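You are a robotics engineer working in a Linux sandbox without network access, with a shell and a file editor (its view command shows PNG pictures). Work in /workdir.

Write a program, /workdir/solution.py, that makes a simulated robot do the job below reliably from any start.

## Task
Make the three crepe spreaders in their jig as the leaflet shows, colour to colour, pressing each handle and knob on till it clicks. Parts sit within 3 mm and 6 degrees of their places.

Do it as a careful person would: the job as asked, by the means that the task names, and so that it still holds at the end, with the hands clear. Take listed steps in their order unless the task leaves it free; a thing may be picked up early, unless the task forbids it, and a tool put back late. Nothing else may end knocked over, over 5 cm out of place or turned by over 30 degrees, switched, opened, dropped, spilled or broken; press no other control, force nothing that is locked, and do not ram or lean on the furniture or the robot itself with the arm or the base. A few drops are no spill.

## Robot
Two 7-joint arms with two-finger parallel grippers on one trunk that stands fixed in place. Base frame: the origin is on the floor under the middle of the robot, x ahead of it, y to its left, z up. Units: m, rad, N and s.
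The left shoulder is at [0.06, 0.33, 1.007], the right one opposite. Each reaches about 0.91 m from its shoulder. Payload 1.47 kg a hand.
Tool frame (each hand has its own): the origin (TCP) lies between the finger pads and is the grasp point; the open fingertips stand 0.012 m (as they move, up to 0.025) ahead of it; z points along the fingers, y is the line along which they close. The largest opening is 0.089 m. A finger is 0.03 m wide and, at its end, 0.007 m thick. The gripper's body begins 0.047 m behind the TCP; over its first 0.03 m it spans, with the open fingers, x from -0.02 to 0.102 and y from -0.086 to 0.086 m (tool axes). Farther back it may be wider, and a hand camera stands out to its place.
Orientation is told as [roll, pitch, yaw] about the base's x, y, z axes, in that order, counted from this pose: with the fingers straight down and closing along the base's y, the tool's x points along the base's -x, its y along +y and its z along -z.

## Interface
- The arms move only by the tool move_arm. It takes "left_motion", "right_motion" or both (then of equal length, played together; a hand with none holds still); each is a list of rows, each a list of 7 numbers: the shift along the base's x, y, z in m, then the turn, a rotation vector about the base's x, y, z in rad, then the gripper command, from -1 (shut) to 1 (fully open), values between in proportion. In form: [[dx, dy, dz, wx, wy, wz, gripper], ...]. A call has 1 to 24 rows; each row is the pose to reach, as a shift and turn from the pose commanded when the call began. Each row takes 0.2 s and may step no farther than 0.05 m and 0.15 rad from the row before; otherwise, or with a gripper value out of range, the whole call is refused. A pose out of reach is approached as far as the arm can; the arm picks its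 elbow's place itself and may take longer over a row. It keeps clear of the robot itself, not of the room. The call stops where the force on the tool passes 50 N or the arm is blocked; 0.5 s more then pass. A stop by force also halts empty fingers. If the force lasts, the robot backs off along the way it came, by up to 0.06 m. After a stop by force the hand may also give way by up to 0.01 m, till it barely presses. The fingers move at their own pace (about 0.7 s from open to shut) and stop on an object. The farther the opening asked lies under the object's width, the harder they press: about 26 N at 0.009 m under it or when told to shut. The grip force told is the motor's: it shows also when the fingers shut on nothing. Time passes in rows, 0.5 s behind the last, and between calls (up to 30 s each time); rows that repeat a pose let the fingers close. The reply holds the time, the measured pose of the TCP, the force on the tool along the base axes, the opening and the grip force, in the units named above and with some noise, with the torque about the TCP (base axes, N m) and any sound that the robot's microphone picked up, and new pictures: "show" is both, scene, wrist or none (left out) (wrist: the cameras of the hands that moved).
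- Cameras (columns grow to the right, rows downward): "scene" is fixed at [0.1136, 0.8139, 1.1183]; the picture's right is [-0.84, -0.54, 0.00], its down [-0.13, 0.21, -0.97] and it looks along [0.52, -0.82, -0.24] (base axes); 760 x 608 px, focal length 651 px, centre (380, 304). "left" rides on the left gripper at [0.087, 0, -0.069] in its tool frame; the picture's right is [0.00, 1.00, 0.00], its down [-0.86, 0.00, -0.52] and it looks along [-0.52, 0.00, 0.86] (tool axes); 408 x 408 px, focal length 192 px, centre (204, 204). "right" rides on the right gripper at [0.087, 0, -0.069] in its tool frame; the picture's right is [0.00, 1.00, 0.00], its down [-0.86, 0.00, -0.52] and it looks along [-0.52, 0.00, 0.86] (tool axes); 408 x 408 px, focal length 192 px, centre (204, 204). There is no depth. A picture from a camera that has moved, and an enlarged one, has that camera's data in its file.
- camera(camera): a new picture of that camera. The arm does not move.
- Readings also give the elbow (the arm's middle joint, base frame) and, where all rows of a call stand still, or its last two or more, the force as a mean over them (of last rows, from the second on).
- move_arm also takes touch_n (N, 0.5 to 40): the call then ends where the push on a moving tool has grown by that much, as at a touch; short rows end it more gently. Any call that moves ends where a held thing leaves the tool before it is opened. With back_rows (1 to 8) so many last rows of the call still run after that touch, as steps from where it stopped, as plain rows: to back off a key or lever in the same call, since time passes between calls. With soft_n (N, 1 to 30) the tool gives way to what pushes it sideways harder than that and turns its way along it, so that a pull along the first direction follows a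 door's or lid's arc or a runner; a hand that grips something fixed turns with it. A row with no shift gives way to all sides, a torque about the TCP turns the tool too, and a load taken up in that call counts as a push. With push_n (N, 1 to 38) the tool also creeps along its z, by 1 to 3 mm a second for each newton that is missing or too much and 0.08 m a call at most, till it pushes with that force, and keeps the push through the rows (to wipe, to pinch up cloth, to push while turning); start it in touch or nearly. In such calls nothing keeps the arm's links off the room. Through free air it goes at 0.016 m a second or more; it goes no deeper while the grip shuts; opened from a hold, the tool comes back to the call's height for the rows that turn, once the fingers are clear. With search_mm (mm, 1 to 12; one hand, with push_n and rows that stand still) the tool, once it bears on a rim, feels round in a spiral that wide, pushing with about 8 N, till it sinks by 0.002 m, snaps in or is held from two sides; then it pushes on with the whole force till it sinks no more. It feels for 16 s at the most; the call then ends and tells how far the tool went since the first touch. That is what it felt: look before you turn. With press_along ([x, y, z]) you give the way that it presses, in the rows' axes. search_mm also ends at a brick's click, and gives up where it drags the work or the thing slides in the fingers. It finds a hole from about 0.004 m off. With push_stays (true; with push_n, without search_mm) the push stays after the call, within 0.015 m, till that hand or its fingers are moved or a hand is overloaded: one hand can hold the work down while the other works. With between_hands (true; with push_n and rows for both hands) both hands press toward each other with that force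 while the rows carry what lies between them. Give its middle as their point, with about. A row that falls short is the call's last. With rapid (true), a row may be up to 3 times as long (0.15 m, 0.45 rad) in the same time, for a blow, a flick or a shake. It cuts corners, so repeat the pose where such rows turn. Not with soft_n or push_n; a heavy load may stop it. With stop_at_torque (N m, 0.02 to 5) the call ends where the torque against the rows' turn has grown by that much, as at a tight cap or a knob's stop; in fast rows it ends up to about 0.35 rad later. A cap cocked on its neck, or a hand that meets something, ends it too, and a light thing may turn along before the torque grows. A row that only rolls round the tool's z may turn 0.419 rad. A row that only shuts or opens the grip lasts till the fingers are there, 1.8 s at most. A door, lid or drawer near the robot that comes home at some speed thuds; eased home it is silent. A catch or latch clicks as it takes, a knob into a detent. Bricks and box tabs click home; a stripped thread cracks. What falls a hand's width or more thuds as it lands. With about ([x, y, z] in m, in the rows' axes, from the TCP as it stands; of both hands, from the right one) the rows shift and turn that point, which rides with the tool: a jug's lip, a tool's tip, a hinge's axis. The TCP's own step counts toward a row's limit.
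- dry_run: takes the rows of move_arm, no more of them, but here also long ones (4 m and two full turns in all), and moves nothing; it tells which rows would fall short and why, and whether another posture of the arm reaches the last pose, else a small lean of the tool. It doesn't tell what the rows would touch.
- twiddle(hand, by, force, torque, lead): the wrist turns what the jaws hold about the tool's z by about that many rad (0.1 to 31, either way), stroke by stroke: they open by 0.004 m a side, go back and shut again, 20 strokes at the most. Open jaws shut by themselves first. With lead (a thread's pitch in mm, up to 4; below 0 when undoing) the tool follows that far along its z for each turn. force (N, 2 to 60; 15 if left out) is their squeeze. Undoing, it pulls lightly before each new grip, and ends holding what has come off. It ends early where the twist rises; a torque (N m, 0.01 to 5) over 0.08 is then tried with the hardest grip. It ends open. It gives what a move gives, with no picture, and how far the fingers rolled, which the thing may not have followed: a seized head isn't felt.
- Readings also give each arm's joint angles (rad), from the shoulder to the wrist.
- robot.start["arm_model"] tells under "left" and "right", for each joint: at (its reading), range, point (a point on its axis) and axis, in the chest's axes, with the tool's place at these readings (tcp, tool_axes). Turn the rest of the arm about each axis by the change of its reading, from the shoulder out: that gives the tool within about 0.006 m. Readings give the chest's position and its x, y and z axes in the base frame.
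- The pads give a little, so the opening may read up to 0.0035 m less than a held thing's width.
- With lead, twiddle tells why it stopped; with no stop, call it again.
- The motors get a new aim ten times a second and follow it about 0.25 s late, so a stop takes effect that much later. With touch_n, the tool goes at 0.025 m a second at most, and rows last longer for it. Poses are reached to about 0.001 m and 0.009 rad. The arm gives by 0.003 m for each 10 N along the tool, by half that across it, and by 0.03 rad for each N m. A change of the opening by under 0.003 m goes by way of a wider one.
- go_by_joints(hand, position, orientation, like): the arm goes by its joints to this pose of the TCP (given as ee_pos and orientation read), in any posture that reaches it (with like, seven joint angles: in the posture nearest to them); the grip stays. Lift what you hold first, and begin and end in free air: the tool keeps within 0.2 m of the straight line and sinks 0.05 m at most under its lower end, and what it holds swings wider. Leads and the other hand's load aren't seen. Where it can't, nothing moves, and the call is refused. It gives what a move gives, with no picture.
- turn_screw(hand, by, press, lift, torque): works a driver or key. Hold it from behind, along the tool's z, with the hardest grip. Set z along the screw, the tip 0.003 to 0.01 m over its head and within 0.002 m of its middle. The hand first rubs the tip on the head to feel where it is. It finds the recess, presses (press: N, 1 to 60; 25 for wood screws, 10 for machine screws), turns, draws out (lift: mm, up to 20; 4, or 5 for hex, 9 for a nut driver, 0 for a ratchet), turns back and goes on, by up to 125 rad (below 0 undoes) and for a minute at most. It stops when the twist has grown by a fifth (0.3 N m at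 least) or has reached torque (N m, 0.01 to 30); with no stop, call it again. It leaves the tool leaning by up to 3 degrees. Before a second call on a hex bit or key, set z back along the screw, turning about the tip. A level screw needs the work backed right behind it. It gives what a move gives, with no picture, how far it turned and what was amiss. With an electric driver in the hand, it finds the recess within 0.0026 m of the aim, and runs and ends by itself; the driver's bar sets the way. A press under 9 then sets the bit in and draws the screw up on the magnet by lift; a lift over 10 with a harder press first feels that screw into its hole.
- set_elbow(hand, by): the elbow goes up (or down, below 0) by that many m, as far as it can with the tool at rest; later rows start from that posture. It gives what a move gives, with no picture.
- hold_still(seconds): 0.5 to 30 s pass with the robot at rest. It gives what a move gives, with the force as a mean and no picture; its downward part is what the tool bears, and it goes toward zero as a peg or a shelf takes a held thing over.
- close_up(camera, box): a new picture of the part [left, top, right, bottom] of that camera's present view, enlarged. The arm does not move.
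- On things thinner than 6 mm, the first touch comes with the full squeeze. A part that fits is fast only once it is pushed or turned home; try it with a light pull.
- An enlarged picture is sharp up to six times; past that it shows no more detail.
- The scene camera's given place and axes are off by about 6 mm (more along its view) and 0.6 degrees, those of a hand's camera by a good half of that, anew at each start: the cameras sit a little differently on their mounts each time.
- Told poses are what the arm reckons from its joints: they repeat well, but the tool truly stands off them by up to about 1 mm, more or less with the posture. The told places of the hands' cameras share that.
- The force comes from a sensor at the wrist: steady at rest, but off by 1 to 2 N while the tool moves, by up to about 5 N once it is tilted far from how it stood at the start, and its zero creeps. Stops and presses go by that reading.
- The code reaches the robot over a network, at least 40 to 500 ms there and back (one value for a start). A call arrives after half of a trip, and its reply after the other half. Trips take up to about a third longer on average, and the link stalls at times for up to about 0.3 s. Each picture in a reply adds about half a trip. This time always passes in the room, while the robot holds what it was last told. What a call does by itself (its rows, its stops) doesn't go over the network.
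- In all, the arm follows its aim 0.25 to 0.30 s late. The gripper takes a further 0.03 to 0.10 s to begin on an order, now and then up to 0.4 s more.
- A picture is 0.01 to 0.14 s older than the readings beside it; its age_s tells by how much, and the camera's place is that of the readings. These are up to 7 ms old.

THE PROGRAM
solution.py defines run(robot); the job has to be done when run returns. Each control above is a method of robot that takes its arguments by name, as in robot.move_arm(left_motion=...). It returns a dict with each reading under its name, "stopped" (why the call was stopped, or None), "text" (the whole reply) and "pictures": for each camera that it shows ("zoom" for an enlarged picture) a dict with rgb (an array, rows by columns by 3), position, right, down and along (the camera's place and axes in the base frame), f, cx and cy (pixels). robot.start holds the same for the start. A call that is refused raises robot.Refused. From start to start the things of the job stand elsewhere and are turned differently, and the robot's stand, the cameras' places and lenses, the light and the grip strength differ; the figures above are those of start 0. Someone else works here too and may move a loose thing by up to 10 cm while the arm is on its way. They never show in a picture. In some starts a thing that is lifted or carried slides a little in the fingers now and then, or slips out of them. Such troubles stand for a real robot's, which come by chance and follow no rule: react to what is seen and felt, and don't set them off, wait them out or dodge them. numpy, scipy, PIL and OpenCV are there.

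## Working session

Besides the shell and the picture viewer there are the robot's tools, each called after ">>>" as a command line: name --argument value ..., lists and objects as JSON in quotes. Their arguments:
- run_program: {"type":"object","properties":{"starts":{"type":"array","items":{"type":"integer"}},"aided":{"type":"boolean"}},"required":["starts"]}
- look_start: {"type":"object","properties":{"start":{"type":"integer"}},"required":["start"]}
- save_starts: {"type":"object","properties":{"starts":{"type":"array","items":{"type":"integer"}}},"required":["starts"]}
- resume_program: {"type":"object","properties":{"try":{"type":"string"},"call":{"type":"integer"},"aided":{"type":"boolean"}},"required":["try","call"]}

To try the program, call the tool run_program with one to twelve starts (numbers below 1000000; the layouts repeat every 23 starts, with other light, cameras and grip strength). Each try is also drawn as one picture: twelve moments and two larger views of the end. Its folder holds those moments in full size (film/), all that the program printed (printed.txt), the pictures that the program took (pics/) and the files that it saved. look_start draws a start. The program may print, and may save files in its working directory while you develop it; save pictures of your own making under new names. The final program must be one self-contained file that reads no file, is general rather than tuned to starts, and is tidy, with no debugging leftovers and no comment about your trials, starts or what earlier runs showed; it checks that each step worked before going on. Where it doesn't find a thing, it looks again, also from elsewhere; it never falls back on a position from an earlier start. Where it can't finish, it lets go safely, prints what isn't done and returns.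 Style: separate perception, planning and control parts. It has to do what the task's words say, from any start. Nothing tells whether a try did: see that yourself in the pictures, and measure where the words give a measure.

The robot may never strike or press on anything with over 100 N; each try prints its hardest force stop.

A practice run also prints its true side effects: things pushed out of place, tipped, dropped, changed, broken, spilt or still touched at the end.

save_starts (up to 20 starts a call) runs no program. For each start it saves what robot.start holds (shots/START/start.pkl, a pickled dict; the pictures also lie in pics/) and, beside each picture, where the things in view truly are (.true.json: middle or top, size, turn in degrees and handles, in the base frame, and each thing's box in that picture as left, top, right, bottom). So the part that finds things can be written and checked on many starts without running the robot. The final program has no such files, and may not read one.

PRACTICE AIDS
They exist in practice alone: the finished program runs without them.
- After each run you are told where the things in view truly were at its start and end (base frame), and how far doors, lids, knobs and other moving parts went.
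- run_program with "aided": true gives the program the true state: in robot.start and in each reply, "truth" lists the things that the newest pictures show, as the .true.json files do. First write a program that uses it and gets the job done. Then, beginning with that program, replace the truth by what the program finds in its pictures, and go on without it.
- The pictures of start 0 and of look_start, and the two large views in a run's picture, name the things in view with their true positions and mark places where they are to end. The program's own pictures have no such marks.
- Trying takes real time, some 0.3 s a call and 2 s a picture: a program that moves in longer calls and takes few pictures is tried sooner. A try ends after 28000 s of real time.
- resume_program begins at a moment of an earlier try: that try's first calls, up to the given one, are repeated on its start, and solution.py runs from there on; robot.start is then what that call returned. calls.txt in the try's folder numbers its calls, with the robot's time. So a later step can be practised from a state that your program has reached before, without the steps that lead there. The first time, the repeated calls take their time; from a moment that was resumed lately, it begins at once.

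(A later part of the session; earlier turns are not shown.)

```bash
cd /workdir; cat src/d_plan.py
```

```text
# ======================================================================================
# Planning
# ======================================================================================

Style = namedtuple('Style', 'grip opening cost')
Approach = namedtuple('Approach', 'entry joints path')
Pick = namedtuple('Pick', 'arm grip opening approach')
Place = namedtuple('Place', 'goal spin watch')

EASY_POSTURE = np.array([0, 0.7, 0, 2.0, 0, 0.0, 0])
OVERHEAD = 1.06
WATCH_DISTANCE = 0.065
LIFT = 0.04
# How deep a part goes into its seat, and from how far above and before it the seat is looked at.
ENTRY = {'bar': CRADLE_TOP - BOARD, 'handle': TENON, 'knob': PEG}
SEAT_WATCH = {'bar': (0.042, 0.0), 'handle': (0.04, 0.025), 'knob': (0.028, 0.04)}


def attitude(heading, tilt):
    """A tool's rotation: the fingers lean from straight down toward a heading, the camera on top."""
    return turn(Z * heading) @ turn(-Y * tilt) @ np.diag([1.0, -1.0, -1.0])


def home_of(world, outward):
    """Where a hand waits: high up, to its own side, and clear of the wall."""
    y = max(0.42 * outward, world.bench()[0][1] + 0.17)
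    return pose((0.47, y, 1.08), attitude(0.2 * outward, 0.4))


def balls_at(frames, balls):
    """Balls that ride on each of many frames."""
    centres = np.einsum('nij,kj->nki', frames[:, :3, :3], balls[:, :3]) + frames[:, None, :3, 3]
    return np.concatenate([centres, np.broadcast_to(balls[:, 3:], centres.shape[:2] + (1,))], -1)


def unlikeness(tools, other):
    """How much each tool pose differs from another; a radian counts as much as 0.15 m."""
    return (np.linalg.norm(turn_vector(tools[:, :3, :3] @ other[:3, :3].T), axis=1)
            + np.linalg.norm(tools[:, :3, 3] - other[:3, 3], axis=1) / 0.15)


def straight(start, goal, step=0.025, long_way=False):
    """Poses along a line, after the start; the turn is split into one about the vertical and a lean."""
    quaternion = Rotation.from_matrix(goal[:3, :3] @ start[:3, :3].T).as_quat()
    twist = wrap(2 * np.arctan2(quaternion[2], quaternion[3]))
    lean = turn_vector(turn(-Z * twist) @ goal[:3, :3] @ start[:3, :3].T)
    if long_way:
        twist -= np.copysign(2 * np.pi, twist)
    shift = goal[:3, 3] - start[:3, 3]
    count = int(max(np.linalg.norm(shift) / step, np.hypot(twist, np.linalg.norm(lean)) / (4 * step))) + 1
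    return [pose(start[:3, 3] + share * shift, turn(Z * share * twist) @ turn(share * lean) @ start[:3, :3])
            for share in np.arange(1, count + 1) / count]


def detours(start, goal):
    """Paths between two poses, the short and low ones first."""
    low, high = sorted((start[2, 3], goal[2, 3]))
    lines = [([], [])]
    for height, front in product((low, high, high + 0.03, high + 0.08, high + 0.15, high + 0.24), (9, 0.53, 0.44)):
        sides = []
        for end in (start, goal):
            raised = shifted(end, Z * max(height - end[2, 3], 0))
            drawn = shifted(raised, X * min(front - end[0, 3], 0))
            sides.append([raised, drawn, shifted(drawn, Z * (height - drawn[2, 3]))])
        if height < 1.2 and (front > 1 or max(start[0, 3], goal[0, 3]) > front):
            lines.append((sides[0], sides[1][::-1]))

    def effort(line):
        points = np.array([corner[:3, 3] for corner in (start, *line[0], *line[1], goal)])
        return np.linalg.norm(np.diff(points, axis=0), axis=1) @ (points[1:, 2] + points[:-1, 2] - 2 * TABLE + 0.1)

    far_round = angle_between(start[:3, 1], goal[:3, 1]) > 1.6
    for long_way, (out, back) in product((False, True)[:1 + far_round], sorted(lines, key=effort)):
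        corners, path = [start, *out, *back, goal], []
        for k, (a, b) in enumerate(zip(corners, corners[1:])):
            if not np.allclose(a, b, atol=1e-4):
                path += straight(a, b, long_way=long_way and k == len(out)) + [b]
        yield np.array(path or [goal])


class Arm:
    """The joints of one arm, as the robot describes them, and the state they are in."""

    def __init__(self, start, side):
        model = start['arm_model'][side]
        chest = pose(start['chest position'], np.array(start['chest axes']).T)
        self.side, self.outward = side, 1 if side == 'left' else -1
        self.zero, self.limits = np.array(model['at']), np.array(model['range'])
        self.points = carry(chest, model['point'])
        self.axes = unit(np.array(model['axis']) @ chest[:3, :3].T)
        self.skews = np.cross(np.eye(3), self.axes[:, None])
        self.zero_tool = chest @ pose(model['tcp'], np.array(model['tool_axes']).T)
        self.tool, self.joints = self.zero_tool, self.zero
        self.home = self.home_joints = None
        self.shunned = []

    def set_home(self, world):
        self.home = home_of(world, self.outward)
        self.home_joints = self.easiest(self.home[None])[0][0]

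    def forward(self, joints):
        """Tool poses, and the points and directions of the joints' axes, for many postures."""
        angles = (joints - self.zero)[..., None, None]
        turns = np.eye(3) + np.sin(angles) * self.skews + (1 - np.cos(angles)) * (self.skews @ self.skews)
        frames = np.tile(np.eye(4), (len(joints), 7, 1, 1))
        frames[..., :3, :3] = turns
        frames[..., :3, 3] = self.points - np.einsum('nkij,kj->nki', turns, self.points)
        for k in range(1, 7):
            frames[:, k] = frames[:, k - 1] @ frames[:, k]
        points = np.einsum('nkij,kj->nki', frames[..., :3, :3], self.points) + frames[..., :3, 3]
        return frames[:, 6] @ self.zero_tool, points, np.einsum('nkij,kj->nki', frames[..., :3, :3], self.axes)

    def solve(self, tools, joints, steps, relax=0.0):
        """The postures nearest to the given ones that reach the tool poses, and which of them do.

        With relax, the spare freedom of the arm is used to bring its rolling joints toward zero.
        """
        for _ in range(steps):
            now, points, axes = self.forward(joints)
            turns = turn_vector(tools[:, :3, :3] @ now[:, :3, :3].transpose(0, 2, 1))
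            error = np.hstack([tools[:, :3, 3] - now[:, :3, 3], 0.3 * turns])
            reached = np.linalg.norm(error, axis=1) < 0.001
            if reached.all() and not relax:
                break
            columns = np.concatenate([np.cross(axes, now[:, None, :3, 3] - points), 0.3 * axes], -1)
            wish = -relax * joints * (0.3, 0, 1, 0, 0.6, 0, 0.4)
            square = columns.transpose(0, 2, 1) @ columns + 1e-4 * np.eye(6)
            rest = error - np.einsum('nk,nki->ni', wish, columns)
            step = wish + (columns @ np.linalg.solve(square, rest[..., None]))[..., 0]
            step /= np.maximum(np.abs(step).max(1, keepdims=True) / 0.3, 1)
            joints = np.clip(joints + step, *self.limits.T)
        return joints, reached

    def easiest(self, tools):
        """An easy posture for each tool pose, and which poses are in reach."""
        joints, _ = self.solve(tools, np.tile(EASY_POSTURE, (len(tools), 1)), 22, relax=0.4)
        return self.solve(tools, joints, 6)

    def slack(self, joints):
        """How far each posture is from a joint's limit or a stretched elbow."""
        to_limits = np.minimum(joints - self.limits[:, 0], self.limits[:, 1] - joints)
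        return np.minimum(to_limits.min(-1), joints[..., 3] - 0.55)

    def track(self, path, joints):
        """The postures that the arm takes along a path, or None if it can't follow."""
        postures, least = [], min(0.05, self.slack(joints) - 0.02)
        for tool in path:
            (joints,), (reached,) = self.solve(tool[None], joints[None], 6)
            if not reached or self.slack(joints) < least:
                return None
            postures.append(joints)
        return np.array(postures)

    def balls(self, joints):
        """Balls that fill the arm from the elbow to the wrist, with a margin, for many postures."""
        _, points, axes = self.forward(joints)
        elbow, wrist = points[:, 3], points[:, 4]
        bend = wrist + axes[:, 4] * np.sum((elbow - wrist) * axes[:, 4], 1, keepdims=True)
        corner = points[:, 6] + axes[:, 6] * np.sum((wrist - points[:, 6]) * axes[:, 6], 1, keepdims=True)
        balls = [(corner, 0.06), (wrist + 0.025 * axes[:, 5], 0.068), (wrist - 0.025 * axes[:, 5], 0.068),
                 *((wrist + share * (bend - wrist), 0.08) for share in (0.2, 0.4, 0.6, 0.8)),
                 (bend, 0.07), (elbow, 0.095)]
        return np.stack([np.column_stack([centre, np.full(len(joints), radius)]) for centre, radius in balls], 1)


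class Room:
    """Tells how much room an arm has, with its fingers at some opening and perhaps a part in them."""

    def __init__(self, world, arm, opening, without=(), part=None, hold=None):
        self.arm = arm
        fingers, body = gripper_balls(opening)
        self.hand = np.vstack([fingers + (0, 0, 0, 0.001), body + (0, 0, 0, 0.005)])
        if part is not None:
            self.hand = np.vstack([self.hand, balls_at(hold[None], part.shape.balls)[0]])
        idle = -arm.outward
        other_arm = box((0, home_of(world, idle)[1, 3] - 0.1 * idle, 1.06), (0.55, 0.6 * idle, 1.6))
        self.things = Boxes(world.boxes(without) + world.walls() + [other_arm])
        self.trunk = Boxes([box((-0.3, -0.4, 0), (0.13, 0.4, 1.07))])

    def gaps(self, balls, trunk=True):
        """For each set of balls, the least gap to the things and to the table."""
        centres, radii = balls[..., :3].reshape(-1, 3), balls[..., 3]
        away = np.concatenate([self.things.distance(centres[k:k + 5000]) for k in range(0, len(centres), 5000)])
        if trunk:
            away = np.minimum(away, self.trunk.distance(centres))
        return (away.reshape(radii.shape) - radii).min(1), (balls[..., 2] - radii).min(1) - TABLE

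    def of_hand(self, tools):
        return np.minimum(*self.gaps(balls_at(np.asarray(tools), self.hand)))

    def of_arm(self, postures):
        balls = self.arm.balls(postures)
        return np.minimum.reduce([*self.gaps(balls[:, :3]), *self.gaps(balls[:, 3:], trunk=False)])

    def crowding(self, tools):
        """A cost for each tool pose that grows as the hand nears things; infinite where it touches."""
        cost = np.full(len(tools), np.inf)
        balls = balls_at(tools, self.hand)
        possible = np.flatnonzero((tools[:, 2, 2] < 0.15) & ((balls[..., 2] - balls[..., 3]).min(1) > TABLE))
        if len(possible):
            gap = self.gaps(balls[possible])[0]
            cost[possible] = np.where(gap > 0, 1.5 * ramp(-gap, -0.012, 0) ** 2, np.inf)
        return cost

    def strain(self, tools, cost):
        """Adds to finite costs how awkward each tool pose is for the arm."""
        cost, possible = cost.copy(), np.flatnonzero(np.isfinite(cost))
        if len(possible):
            joints, reached = self.arm.easiest(tools[possible])
            slack, room = self.arm.slack(joints), self.of_arm(joints)
            awkward = (2 * ramp(-slack, -0.5, 0) ** 2 + ramp(-room, -0.03, 0)
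                       + 0.04 * np.square(joints[:, ::2]).sum(1))
            cost[possible] += np.where(reached & (slack > 0.08) & (room > 0), awkward, np.inf)
        for tool in self.arm.shunned:
            cost += 3 * ramp(-unlikeness(tools, tool), -0.9, 0)
        return cost

    def can_swing(self, start, end):
        """Whether the way is clear when all joints go evenly from one posture to another."""
        postures = np.linspace(start, end, 25)
        gaps = np.minimum(self.of_hand(self.arm.forward(postures)[0]) - 0.015, self.of_arm(postures))
        return gaps.min() > min(0, gaps[0] - 0.003)

    def follow(self, path, joints, need=0.0):
        """The posture at the end of a path, or None if the path is blocked or out of reach."""
        if np.any(self.of_hand(path) < need):
            return None
        postures = self.arm.track(path, joints)
        if postures is None or self.of_arm(postures).min() < min(0, self.of_arm(joints[None])[0] - 0.003):
            return None
        return postures[-1]

    def routes(self, start, joints, goal):
        """Clear paths to a goal, each with the posture at its end."""
        first, last = self.of_hand([start, goal])
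        for path in detours(start, goal):
            from_start, from_goal = (np.linalg.norm(path[:, :2, 3] - end[:2, 3], axis=1) for end in (start, goal))
            need = np.minimum(np.minimum(first + 0.2 * from_start, last + 0.2 * from_goal), 0.025) - 0.004
            end = self.follow(path, joints, need)
            if end is not None:
                yield path, end

    def ways_up(self, start, joints):
        """Clear paths to above all things, where the arm may change its posture freely."""
        for near, far in ((0.42, 0.7), (0.5, 0.6), (0.5, 0.5)):
            goal = start.copy()
            goal[0, 3], goal[2, 3] = np.clip(start[0, 3], near, far), max(start[2, 3], OVERHEAD)
            if self.arm.solve(goal[None], joints[None], 15)[1][0]:
                yield from islice(self.routes(start, joints, goal), 1)

    def swing_up(self, joints):
        """A posture above all things to which the arm can go by its joints, or None."""
        postures = np.array([joints + share * (self.arm.home_joints - joints) + np.eye(7)[1] * lift
                             for share, lift in product((0, 0.2, 0.4, 0.7, 1), np.arange(-0.9, 0.91, 0.15))])
        postures = postures[(self.arm.forward(postures)[0][:, 2, 3] > OVERHEAD) & (self.arm.slack(postures) > -0.1)]
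        nearest_first = postures[np.argsort(np.linalg.norm(postures - joints, axis=1))]
        return next((posture for posture in nearest_first if self.can_swing(joints, posture)), None)

    def approach(self, goal, joints):
        """How to come down to a goal from above so as to be there in the given posture, or None."""
        for path, entry_joints in self.ways_up(goal, joints):
            if self.can_swing(self.arm.home_joints, entry_joints):
                return Approach(path[-1], entry_joints, np.array([*path[-2::-1], goal, goal]))
        return None


# ---- Grasps --------------------------------------------------------------------------

def spins(part):
    """The turns that leave a part looking the same."""
    return headings(2 if part.kind == 'bar' else 24, np.eye(4))


def styles(part):
    """Ways to hold a part: the tool's pose in the part's frame, the opening before, and a cost."""
    if part.kind == 'bar':
        spots = [(part.middle + X * x, 25 * abs(x)) for x in (0, -0.02, 0.02)]
        tilts, best, depths = (0, 0.2, 0.35, 0.5, 0.65, 0.8, 0.95), 0.5, (0.007, 0.0045, 0.002, -0.001)
    elif part.kind == 'handle':
        spots = [(Z * (HANDLE_LENGTH[part.colour] / 2 + z), 20 * abs(z - 0.005)) for z in (0.005, -0.012, 0.025, 0.045)]
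        tilts, best, depths = (1.0, 1.15, 1.3, 1.45, 1.57), 1.25, (0.017, 0.008, 0.0045, 0.0025)
    else:
        spots = [(part.middle, 0)]
        tilts, best, depths = (0.25, 0.45, 0.65, 0.85, 1.05, 1.25, 1.45), 0.75, (0.011, 0.009, 0.006)
    found = []
    for (spot, off_centre), tilt, (rank, depth), (spare, tight) in product(
            spots, tilts, enumerate(depths), ((0.02, 0), (0.008, 1.2))):
        low_side = 0 if part.kind == 'handle' else -0.008 * min(1, 2 * np.sin(tilt))
        grip = pose(spot, attitude(0, tilt)) @ pose((-low_side, 0, depth - fingertip(part.width)))
        found.append(Style(grip, part.width + spare, off_centre + abs(tilt - best) + 0.35 * rank + tight))
    return found


def ways_out(tool):
    """Directions in which an open hand can come to a part or leave it, the better one first."""
    back = -tool[:3, 2]
    return (Z, back) if back[2] > 0.6 else (back, Z)


def seat_watch(part, tool):
    """From where a hand that holds a part looks at its seat, given the hand's pose when the part is home."""
    above, before = SEAT_WATCH[part.kind]
    return shifted(tool, Z * above - before * unit(np.cross(Z, tool[:3, 1])))


class Planner:
    def __init__(self, world, arms):
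        self.world, self.arms = world, arms

    def costs(self, arm, part, frames, choices):
        """For each style and each pose of a part: the cost of having the hand there, open and shut."""
        tools = np.array([frames @ style.grip for style in choices])
        shut = Room(self.world, arm, part.width, [part])
        cost = np.zeros(tools.shape[:2])
        for opening in {style.opening for style in choices}:
            rows = np.array([style.opening == opening for style in choices])
            crowding = Room(self.world, arm, opening, [part]).crowding(tools[rows].reshape(-1, 4, 4))
            cost[rows] = crowding.reshape(-1, len(frames))
        tools = tools.reshape(-1, 4, 4)
        lowest = (balls_at(tools, shut.hand) @ (0, 0, 1, -1)).min(1)
        return shut.strain(tools, np.where(lowest > TABLE, cost.ravel(), np.inf)).reshape(cost.shape)

    def pick(self, part, goals):
        """The best way to take a part so that it can be brought to one of the goals, or None."""
        turns, choices = spins(part), sorted(styles(part), key=lambda style: style.cost)
        frames = (np.array(goals)[:, None] @ turns).reshape(-1, 4, 4)
        for tier in (choices[:14], choices[14:70], choices[70:]):
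            options = []
            for arm in self.arms if tier else ():
                taking = self.costs(arm, part, part.pose @ turns, tier)
                usable = np.flatnonzero(np.isfinite(taking).any(1))
                if len(usable):
                    leaving = self.costs(arm, part, frames, [tier[k] for k in usable]).min(1)
                    options += [(tier[k].cost + taking[k, s] + last, arm, tier[k], turns[s])
                                for k, last in zip(usable, leaving) for s in np.argsort(taking[k])[:4]]
            options = sorted((option for option in options if np.isfinite(option[0])), key=lambda option: option[0])
            for _, arm, style, spin in options[:4] + options[4::5][:8]:
                pick = self.rehearse(arm, part, spin @ style.grip, style.opening, goals)
                if pick:
                    return pick
        return None

    def rehearse(self, arm, part, grip, opening, goals):
        """Goes through a whole transfer in thought; gives the pick if all of it works."""
        tool = part.pose @ grip
        joints, lifted = arm.easiest(tool[None])[0][0], shifted(tool, Z * LIFT)
        beside = Room(self.world, arm, opening, [part])
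        lifted_joints = beside.follow(straight(tool, lifted, 0.01), joints)
        if lifted_joints is None or not self.place(arm, part, inverse(grip), goals, lifted, lifted_joints):
            return None
        for way in ways_out(tool):
            watch = shifted(tool, way * WATCH_DISTANCE)
            watch_joints = beside.follow(straight(tool, watch, 0.01), joints)
            if watch_joints is not None:
                approach = Room(self.world, arm, opening).approach(watch, watch_joints)
                if approach:
                    return Pick(arm, grip, opening, approach)
        return None

    def place(self, arm, part, hold, goals, start, joints):
        """The best way to bring a held part to one of the goals and leave it there, or None."""
        options = list(product(goals, spins(part)))
        tools = np.array([goal @ spin @ inverse(hold) for goal, spin in options])
        released = Room(self.world, arm, part.width + 0.008, [part])
        loaded = Room(self.world, arm, part.width, [part], part, hold)
        swing = np.linalg.norm(turn_vector(tools[:, :3, :3] @ start[:3, :3].T), axis=1)
        travel = np.linalg.norm(tools[:, :3, 3] - start[:3, 3], axis=1)
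        cost = released.strain(tools, released.crowding(tools) + 0.25 * swing + travel)
        for k in np.argsort(cost)[:4]:
            if np.isfinite(cost[k]):
                watch = seat_watch(part, tools[k])
                above = shifted(tools[k], Z * (watch[2, 3] - tools[k][2, 3]))
                for _, end in islice(loaded.routes(start, joints, watch), 1):
                    if released.follow(straight(watch, above) + straight(above, tools[k], 0.01), end) is not None:
                        return Place(*options[k], watch)
        return None

    def viewpoints(self, arm, point, distance, opening, shown=()):
        """Tool poses from which an arm's camera sees a point: easy ones, and unlike the views shown."""
        sight = unit(np.array([-0.38, 0, 0.925]))
        bearing = heading_of(point - arm.points[0])
        rotations = [attitude(bearing + aside, tilt) for aside, tilt in product(
            np.arange(-0.9, 0.91, 0.3), (0.15, 0.4, 0.65, 0.9, 1.15))]
        eyes = np.array([point - distance * rotation @ sight for rotation in rotations])
        tools = np.array([pose(eye - rotation @ CAMERA_MOUNT, rotation) for eye, rotation in zip(eyes, rotations)])
        room = Room(self.world, arm, opening)
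        cost = np.where(room.of_hand(tools) > 0.025, 0.0, np.inf)
        cost += 3 * Boxes(self.world.boxes()).hide(point + 0.03 * Z, eyes)
        for view in shown:
            cost += 3 * ramp(-unlikeness(tools, view.tool), -1.8, 0) ** 2
        cost = room.strain(tools, cost)
        return [(cost[k], tools[k]) for k in np.argsort(cost)[:6] if np.isfinite(cost[k])]

    def free_spots(self, part, near):
        """Poses in which a part can rest on the table with room around it, close to a point."""
        low, high = self.world.bench()
        spots = np.array([(x, y, TABLE) for x in np.arange(low[0] + 0.14, high[0] - 0.25, 0.03)
                          for y in np.arange(low[1] + 0.22, high[1] - 0.15, 0.03)])
        room = Boxes(self.world.boxes(without=[part])).distance(spots + 0.01 * Z) - part.shape.boxes[0][1].max()
        cost = np.linalg.norm(spots - near, axis=1) + 6 * np.maximum(0.07 - room, 0)
        rest = {'bar': pose(Z * BAR_HEIGHT), 'knob': np.eye(4),
                'handle': pose(Z * part.width / 2, turn(Y * np.pi / 2)) @ pose(-part.middle)}[part.kind]
        poses = []
        for _ in range(3):
            spot = spots[cost.argmin()]
            poses += list(pose(spot) @ headings(1 if part.kind == 'knob' else 8, rest))
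            cost[np.linalg.norm(spots - spot, axis=1) < 0.08] = np.inf
        return poses

    def lookouts(self, near):
        """Points of the bench to look at for a lost thing, the likeliest first."""
        low, high = self.world.bench()
        points = [np.array([x, y, TABLE]) for x in np.linspace(low[0] + 0.16, high[0] - 0.2, 3)
                  for y in np.linspace(low[1] + 0.18, high[1] - 0.18, 4)]
        return [np.array([*near[:2], TABLE])] * 3 + sorted(points, key=lambda point: np.linalg.norm(point - near))
```

```bash
cd /workdir; cat src/e_hand.py src/f_job.py
```

```text
# ======================================================================================
# Control: one hand
# ======================================================================================

FINGERS_DOWN = np.diag([-1.0, 1.0, -1.0])
TOUCH = 6


class Setback(Exception):
    """A step didn't work out."""


class Lost(Setback):
    """A part is nowhere to be seen."""


class Hand(Arm):
    """An arm with its gripper and its camera."""

    def __init__(self, robot, side):
        super().__init__(robot.start, side)
        self.robot, self.lens = robot, Lens()
        self.asked = FULL_OPENING
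        self.part = self.hold = None
        self.lag = np.zeros(3)
        self.clicked = False
        self.read(robot.start)

    def read(self, reply):
        angles = reply[f'{self.side}_orientation']
        self.tool = pose(reply[f'{self.side}_ee_pos'], Rotation.from_euler('xyz', angles).as_matrix() @ FINGERS_DOWN)
        self.joints = np.array(reply[f'{self.side}_joint angles'])
        self.opening = reply[f'{self.side}_width']
        self.force = np.array(reply[f'{self.side}_ft_force'])
        self.clicked |= bool(re.search('heard.*(snap|click)', reply['text']))
        return reply

    def rows(self, path):
        grip = float(np.clip(2 * self.asked / FULL_OPENING - 1, -1, 1))
        return {f'{self.side}_motion': [
            [*(tool[:3, 3] - self.tool[:3, 3]).tolist(), *turn_vector(tool[:3, :3] @ self.tool[:3, :3].T).tolist(), grip]
            for tool in path]}

    def is_at(self, tool, distance=0.012):
        return (np.linalg.norm(tool[:3, 3] - self.tool[:3, 3]) < distance
                and np.linalg.norm(turn_vector(tool[:3, :3] @ self.tool[:3, :3].T)) < 0.04)

    def can_follow(self, path):
        return 'fall short' not in self.robot.dry_run(**self.rows(path[::-(len(path) // -23)][:23] + path[-1:]))['text']

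    def follow(self, path, **options):
        """Moves through the poses; tells whether it came to the last one unstopped."""
        for first in range(0, len(path), 24):
            piece = path[first:first + 24]
            stopped = self.read(self.robot.move_arm(**self.rows(piece), **options))['stopped']
            self.lag = np.zeros(3) if stopped else self.tool[:3, 3] - piece[-1][:3, 3]
            if stopped or not self.is_at(piece[-1]):
                return False
        return True

    def feel_to(self, tool, force=TOUCH, step=0.005):
        """Moves slowly in a line, and stops at a touch."""
        return self.follow(straight(self.tool, tool, step), touch_n=force)

    def settle(self, tool):
        """Corrects what a move has left over."""
        for _ in range(2):
            if self.is_at(tool) and not self.is_at(tool, 0.0012):
                self.follow([tool])

    def feel_round(self, force, millimetres):
        """Presses down, feeling round on a rim till the held part sinks in."""
        self.read(self.robot.move_arm(**self.rows([self.tool] * 3), push_n=force, search_mm=millimetres,
                                      press_along=[0, 0, -1]))

    def ease(self):
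        """Takes back the part of the last move that went into pressing."""
        if np.linalg.norm(self.lag) > 0.001:
            self.follow([shifted(self.tool, self.lag)])

    def swing(self, joints, tool=None, splits=2):
        """Goes by the joints to a posture in free air, in halves where the robot refuses the whole way."""
        tool = self.forward(joints[None])[0][0] if tool is None else tool
        angles = Rotation.from_matrix(tool[:3, :3] @ FINGERS_DOWN).as_euler('xyz')
        try:
            reply = self.read(self.robot.go_by_joints(hand=self.side, position=tool[:3, 3].tolist(),
                                                      orientation=angles.tolist(), like=joints.tolist()))
        except self.robot.Refused:
            return (splits > 0 and self.swing((self.joints + joints) / 2, None, splits - 1)
                    and self.swing(joints, tool, splits - 1))
        return self.is_at(tool) and not reply['stopped']

    def set_opening(self, opening):
        self.asked = opening
        self.follow([self.tool] * 2)

    def is_loaded(self):
        return self.part is not None and self.opening > 0.003

    def look(self):
        return self.view_in(self.read(self.robot.move_arm(**self.rows([self.tool]), show='wrist')))

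    def view_in(self, reply):
        return View(reply['pictures'][self.side], self.lens, self.tool, self.opening)

    def zoom(self, view, point, radius):
        """An enlarged picture of a place in the present view."""
        pixel, depth = view.project(point)
        half = int(np.clip(radius * view.focal / depth, 34, 150))
        left, top = np.clip(pixel - half, 0, view.size - 2 * half).astype(int).tolist()
        reply = self.robot.close_up(camera=self.side, box=[left, top, left + 2 * half, top + 2 * half])
        return View(reply['pictures']['zoom'], self.lens, self.tool, self.opening)


# ======================================================================================
# Control: the job
# ======================================================================================

ATTEMPTS = 8
PRESSES = (18, 28)


class Job:
    def __init__(self, robot):
        self.robot, self.world = robot, World()
        self.hands = [Hand(robot, side) for side in ('left', 'right')]
        self.planner = Planner(self.world, self.hands)

    # ---- Getting about -----------------------------------------------------------------

    def room(self, hand):
        if hand.part is None:
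            return Room(self.world, hand, hand.asked)
        return Room(self.world, hand, hand.opening, [hand.part], hand.part, hand.hold)

    def take_one_of(self, hand, routes):
        """Follows the first route that the robot finds in reach; tells whether it came to its end."""
        for path, _ in islice(routes, 4):
            if hand.can_follow(list(path)):
                return hand.follow(path)
        return False

    def rise(self, hand):
        """Brings a hand above all things: along a line, by its joints, or else feeling its way."""
        for attempt in range(6):
            if hand.tool[2, 3] > OVERHEAD - 0.03:
                return
            room = self.room(hand)
            if attempt or not self.take_one_of(hand, room.ways_up(hand.tool, hand.joints)):
                joints = room.swing_up(hand.joints)
                if joints is None or not hand.swing(joints):
                    hand.feel_to(shifted(hand.tool, 0.05 * Z - 0.01 * attempt * X), force=15)
        raise Setback(f'the {hand.side} hand has no way up')

    def go_home(self, hand):
        if hand.is_at(hand.home):
            return
        self.rise(hand)
        room = self.room(hand)
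        if not room.can_swing(hand.joints, hand.home_joints):
            aside = pose((0.5, hand.home[1, 3] - 0.1 * hand.outward, 1.12), hand.tool[:3, :3])
            self.take_one_of(hand, room.routes(hand.tool, hand.joints, aside))
        if not hand.swing(hand.home_joints, hand.home):
            raise Setback(f'the {hand.side} hand has no way home')

    def swing(self, hand, tool, joints):
        """Brings a hand to a pose above all things, in the given posture, with the other one out of its way."""
        for other in self.hands:
            if other is not hand:
                self.go_home(other)
        self.rise(hand)
        if not self.room(hand).can_swing(hand.joints, joints):
            self.go_home(hand)
        if not hand.swing(joints, tool):
            raise Setback('the arm could not take its posture')

    def come_down(self, hand, approach, opening):
        try:
            self.swing(hand, approach.entry, approach.joints)
            hand.asked = opening
            if not hand.follow(approach.path):
                raise Setback('the way down was blocked')
        except Setback:
            hand.shunned.append(approach.path[-1])
            raise

    def look_at(self, point, distance, shown=(), hands=None):
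        """A list with a view of a point, unlike the views shown; empty if no camera can be brought there."""
        options = [(cost + 0.4 * hand.is_at(hand.home), hand, tool) for hand in hands or self.hands
                   for cost, tool in self.planner.viewpoints(hand, point, distance, FULL_OPENING, shown)]
        for _, hand, tool in sorted(options, key=lambda option: option[0])[:5]:
            approach = Room(self.world, hand, FULL_OPENING).approach(tool, hand.easiest(tool[None])[0][0])
            if approach:
                with suppress(Setback):
                    self.come_down(hand, approach, FULL_OPENING)
                    return [hand.look()]
        return []

    # ---- Finding things ----------------------------------------------------------------

    def first_views(self):
        """Views that need no sideways move, for as long as the walls aren't known."""
        for hand in self.hands:
            yield hand.view_in(self.robot.start)
        for hand in self.hands:
            yield hand.look()
        for lean, hand in product((-0.3 * Y, 0.3 * Y, 0.3 * X), self.hands):
            level = hand.tool
            hand.follow(straight(level, pose(level[:3, 3], turn(-lean * hand.outward) @ level[:3, :3])))
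            yield hand.look()
            hand.follow(straight(hand.tool, level))

    def find_jig(self):
        jig = self.world.jig
        for view in self.first_views():
            found = find_upright(jig, [view], self.world)
            if found and found.count > 70:
                jig.pose = found.pose
                return
        raise Setback("the jig wasn't found")

    def get_ready(self):
        """Finds the jig, brings the hands up, finds the other things and calibrates the cameras."""
        world = self.world
        self.find_jig()
        for hand in self.hands:
            hand.set_home(world)
            hand.follow(straight(hand.tool, shifted(hand.tool, Z * max(OVERHEAD + 0.03 - hand.tool[2, 3], 0.01))))
        for hand in self.hands:
            self.go_home(hand)
        views = []
        for aside, heading, tilt in ((0.28, -0.2, 0.8), (0.12, 0.0, 0.6), (0.36, -0.4, 0.6), (0.08, 0.3, 0.9)):
            for hand in self.hands:
                tool = pose((0.46, world.jig.pose[1, 3] + aside * hand.outward, OVERHEAD + 0.01),
                            attitude(heading * hand.outward, tilt))
                joints = hand.easiest(tool[None])[0][0]
                if self.room(hand).can_swing(hand.home_joints, joints):
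                    with suppress(Setback):
                        self.swing(hand, tool, joints)
                        views.append(hand.look())
            self.survey(views)
            if world.leaflet.pose is not None and world.stand.pose is not None:
                break
        for hand in self.hands[::-1]:
            shown = []
            for _ in range(4):
                shown += self.look_at(world.jig.pose[:3, 3], 0.27, shown, [hand])
            own = [view for view in views if view.lens is hand.lens]
            world.jig.pose = calibrate(hand.lens, shown + own, world.jig, world.boxes(without=[world.jig]))
            views += shown
        self.survey(views)
        for part in world.parts:
            if part.pose is None:
                with suppress(Lost):
                    self.find(part)
        if all(handle.pose is not None for handle in world.handles.values()):
            world.stand.pose = stand_under(world.handles.values())

    def survey(self, views):
        """Updates the loose things from wide views."""
        world = self.world
        found = find_leaflet(views)
        world.leaflet.pose = world.leaflet.pose if found is None else found
        for part in (*world.handles.values(), *world.bars.values(), *world.knobs.values()):
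            found = part.pose is not None and find_again(part, views, world, RESTING)
            found = found or find_upright(part, views, world)
            if found:
                part.pose = found.pose
            if part.kind == 'handle' and all(handle.pose is not None for handle in world.handles.values()):
                world.stand.pose = stand_under(world.handles.values())

    def find(self, part):
        """Looks for a part, first where it was last seen and then all over the bench."""
        world, views = self.world, []
        for point in self.planner.lookouts(part.last_seen):
            wide = self.look_at(point, 0.32, views)
            views += wide
            hint = wide and find_anyhow(part, wide, world)
            if hint:
                close = self.look_at(carry(hint.pose, part.middle), 0.24, wide)
                found = close and find_anyhow(part, close + wide, world)
                if found:
                    part.pose = found.pose
                    return
        raise Lost("it wasn't found")

    def lose(self, part):
        part.last_seen, part.pose, part.fitted = carry(part.pose, part.middle), None, False

    # ---- Handling a part ---------------------------------------------------------------

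    def take(self, part, goals):
        """Grasps a part so that it can be brought to one of the goals; gives the hand."""
        for _ in range(4):
            pick = self.planner.pick(part, goals)
            if pick is None:
                self.lose(part)
                raise Setback('no grasp was found')
            hand, expected = pick.arm, part.pose
            self.come_down(hand, pick.approach, pick.opening)
            views = [hand.look()]
            found = find_again(part, views, self.world, RESTING) or find_upright(part, views, self.world)
            if not found:
                self.lose(part)
                raise Setback('it is no longer there')
            part.pose = min(found.pose @ spins(part), key=lambda at: np.linalg.norm(at - expected))
            if part.apart(expected, part.pose) < 0.012:
                break
        else:
            raise Setback('it kept moving')
        tool = part.pose @ pick.grip
        if not hand.feel_to(tool) and not hand.is_at(tool, 0.003):
            hand.shunned.append(tool)
            hand.feel_to(pick.approach.path[-1])
            self.lose(part)
            raise Setback('the fingers met something')
        hand.settle(tool)
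        hand.set_opening(0)
        hand.part, hand.hold = part, inverse(hand.tool) @ part.pose
        if abs(hand.opening - part.width) > 0.004:
            hand.shunned.append(tool)
            self.release(hand)
            self.lose(part)
            raise Setback('the fingers missed it')
        hand.follow(straight(hand.tool, shifted(hand.tool, Z * LIFT), 0.012))
        self.check_hold(hand)
        return hand

    def check_hold(self, hand):
        """Measures how the part lies in the fingers; gives the picture."""
        part = hand.part
        part.pose = hand.tool @ hand.hold
        views = [hand.look()] if hand.is_loaded() else []
        if not hand.is_loaded():
            raise Setback('it slipped out')
        found = find_held(part, views, hand.tool @ hand.hold, self.world.boxes(without=[part]))
        if not found:
            raise Setback("it isn't seen in the fingers")
        part.pose, hand.hold = found.pose, inverse(hand.tool) @ found.pose
        return views

    def bring(self, hand, goals):
        """Carries the held part to where it overlooks one of the goals; gives the place and the picture."""
        part = hand.part
        for _ in range(4):
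            place = self.planner.place(hand, part, hand.hold, goals, hand.tool, hand.joints)
            if place is None:
                raise Setback("it can't be put there as it is held")
            hold = hand.hold
            arrived = self.take_one_of(hand, self.room(hand).routes(hand.tool, hand.joints, place.watch))
            views = self.check_hold(hand)
            if not arrived:
                hand.shunned.append(place.watch)
            elif part.apart(hold, hand.hold) < 0.008:
                return place, views
        raise Setback("it couldn't be brought there")

    def check_base(self, hand, views):
        """Measures anew where the thing is that the held part goes on."""
        part, base = hand.part, self.world.base_of(hand.part)
        if part.kind != 'bar':
            views = views + [hand.zoom(views[0], self.world.seat(part)[:3, 3], 0.025)]
        found = find_again(base, views, self.world, SETTLED)
        if found:
            base.pose = found.pose

    def insert(self, hand):
        """Brings the held part over its seat and puts it in."""
        part, world = hand.part, self.world
        for attempt in range(4):
            place, views = self.bring(hand, [world.seat(part)])
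            self.check_base(hand, views)

            def over(height, spin=place.spin):
                return shifted(world.seat(part) @ spin @ inverse(hand.hold), Z * height)

            hover, hold = ENTRY[part.kind] + 0.005, hand.hold
            arrived = hand.feel_to(over(hover))
            self.check_hold(hand)
            if arrived and part.apart(hold, hand.hold) < 0.004:
                hand.settle(over(hover))
                hand.clicked = False
                if self.lower(hand, over(0), attempt):
                    return
            hand.feel_to(shifted(hand.tool, Z * max(over(hover + 0.012)[2, 3] - hand.tool[2, 3], 0.01)), force=15)
            self.check_hold(hand)
        hand.shunned.append(place.watch)
        raise Setback("it didn't go in")

    def lower(self, hand, seated, attempt):
        """Lowers a bar into its cradles, or presses a handle or knob on; tells whether it is home."""
        part = hand.part

        def left():
            if not hand.is_loaded():
                raise Setback('it slipped out')
            return hand.tool[2, 3] - seated[2, 3]

        if part.kind == 'bar':
            hand.feel_to(shifted(hand.tool, -Z * (left() + 0.004)), force=5, step=0.0025)
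            hand.ease()
            if left() > 0.003:
                hand.feel_round(9, 3)
            return left() < 0.003
        hand.feel_round(14, 4 + attempt)
        for force in PRESSES:
            if not hand.clicked and left() < 0.005:
                hand.feel_to(shifted(hand.tool, -Z * (0.003 + force / 1500)), force, step=0.002)
                hand.ease()
        part.clicked = hand.clicked
        return part.clicked

    def release(self, hand):
        """Opens the fingers and draws the hand away from the part."""
        part = hand.part
        part.pose = hand.tool @ hand.hold
        hand.part = None
        for spare in (0.02, 0.008):
            opening = max(hand.opening, part.width) + spare
            room = Room(self.world, hand, opening, [part])
            if room.of_hand([hand.tool])[0] > 0:
                break
        hand.set_opening(opening)
        paths = [straight(hand.tool, shifted(hand.tool, way * WATCH_DISTANCE), 0.012) for way in ways_out(hand.tool)]
        least = min(room.of_hand([hand.tool])[0], 0) - 0.002
        hand.follow(next((path for path in paths if room.follow(path, hand.joints, least) is not None), paths[0]))

    def set_down(self, hand):
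        """Puts the held part down on a free spot of the table."""
        part = hand.part
        place, _ = self.bring(hand, self.planner.free_spots(part, hand.tool[:3, 3]))
        resting = place.goal @ place.spin @ inverse(hand.hold)
        hand.feel_to(shifted(resting, Z * 0.012))
        hand.feel_to(shifted(resting, -Z * 0.006), force=4, step=0.0025)
        hand.ease()
        self.release(hand)

    def is_seated(self, part, views):
        """Whether the pictures show a part in its place."""
        seat = self.world.seat(part)
        found = fit(part.shape, seat, views, (0.004, 0.004, 0.004, 0.05, 0.05, 0.05),
                    self.world.boxes(without=[part]), pivot=part.middle)
        return convincing(found) and part.apart(seat, found.pose) < 0.004

    # ---- The steps ---------------------------------------------------------------------

    def fit_part(self, part):
        world = self.world
        if part.pose is None:
            self.find(part)
        if part.kind != 'bar' or part.apart(part.pose, world.seat(part)) > 0.003:
            hand = self.take(part, [world.seat(part)])
            self.insert(hand)
            self.release(hand)
            if not self.is_seated(part, [hand.look()]) and not part.clicked:
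                self.lose(part)
                raise Setback("it isn't seen in its place")
        part.pose, part.fitted = world.seat(part), True

    def recover(self):
        """Frees the hands after a setback."""
        for hand in self.hands:
            part = hand.part
            if part is None:
                continue
            try:
                if hand.is_loaded():
                    self.set_down(hand)
            except Setback:
                if hand.is_loaded():
                    hand.feel_to(shifted(hand.tool, -Z * 0.3), force=4)
            if hand.part is not None:
                self.release(hand)
            self.lose(part)

    def do_step(self, parts):
        """Fits the parts of one step of the leaflet; tells whether all are fitted."""
        tries = dict.fromkeys(parts, 0)
        while True:
            waiting = [part for part in parts if not part.fitted and tries[part] < ATTEMPTS]
            if not waiting:
                return all(part.fitted for part in parts)
            part = min(waiting, key=lambda part: tries[part] // 3)
            tries[part] += 1
            try:
                self.fit_part(part)
            except Setback as setback:
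                print(f'{part}: {setback}')
                tries[part] += ATTEMPTS // 2 * isinstance(setback, Lost)
                self.recover()

    def run(self):
        self.get_ready()
        for step in (self.world.bars, self.world.handles, self.world.knobs):
            if not self.do_step(list(step.values())):
                break
        for hand in self.hands:
            self.go_home(hand)


def run(robot):
    job = Job(robot)
    try:
        job.run()
    except Setback as setback:
        print(setback)
    undone = [str(part) for part in job.world.parts if not part.fitted]
    print('Not done: ' + ', '.join(undone) if undone else 'All three spreaders are made.')
```

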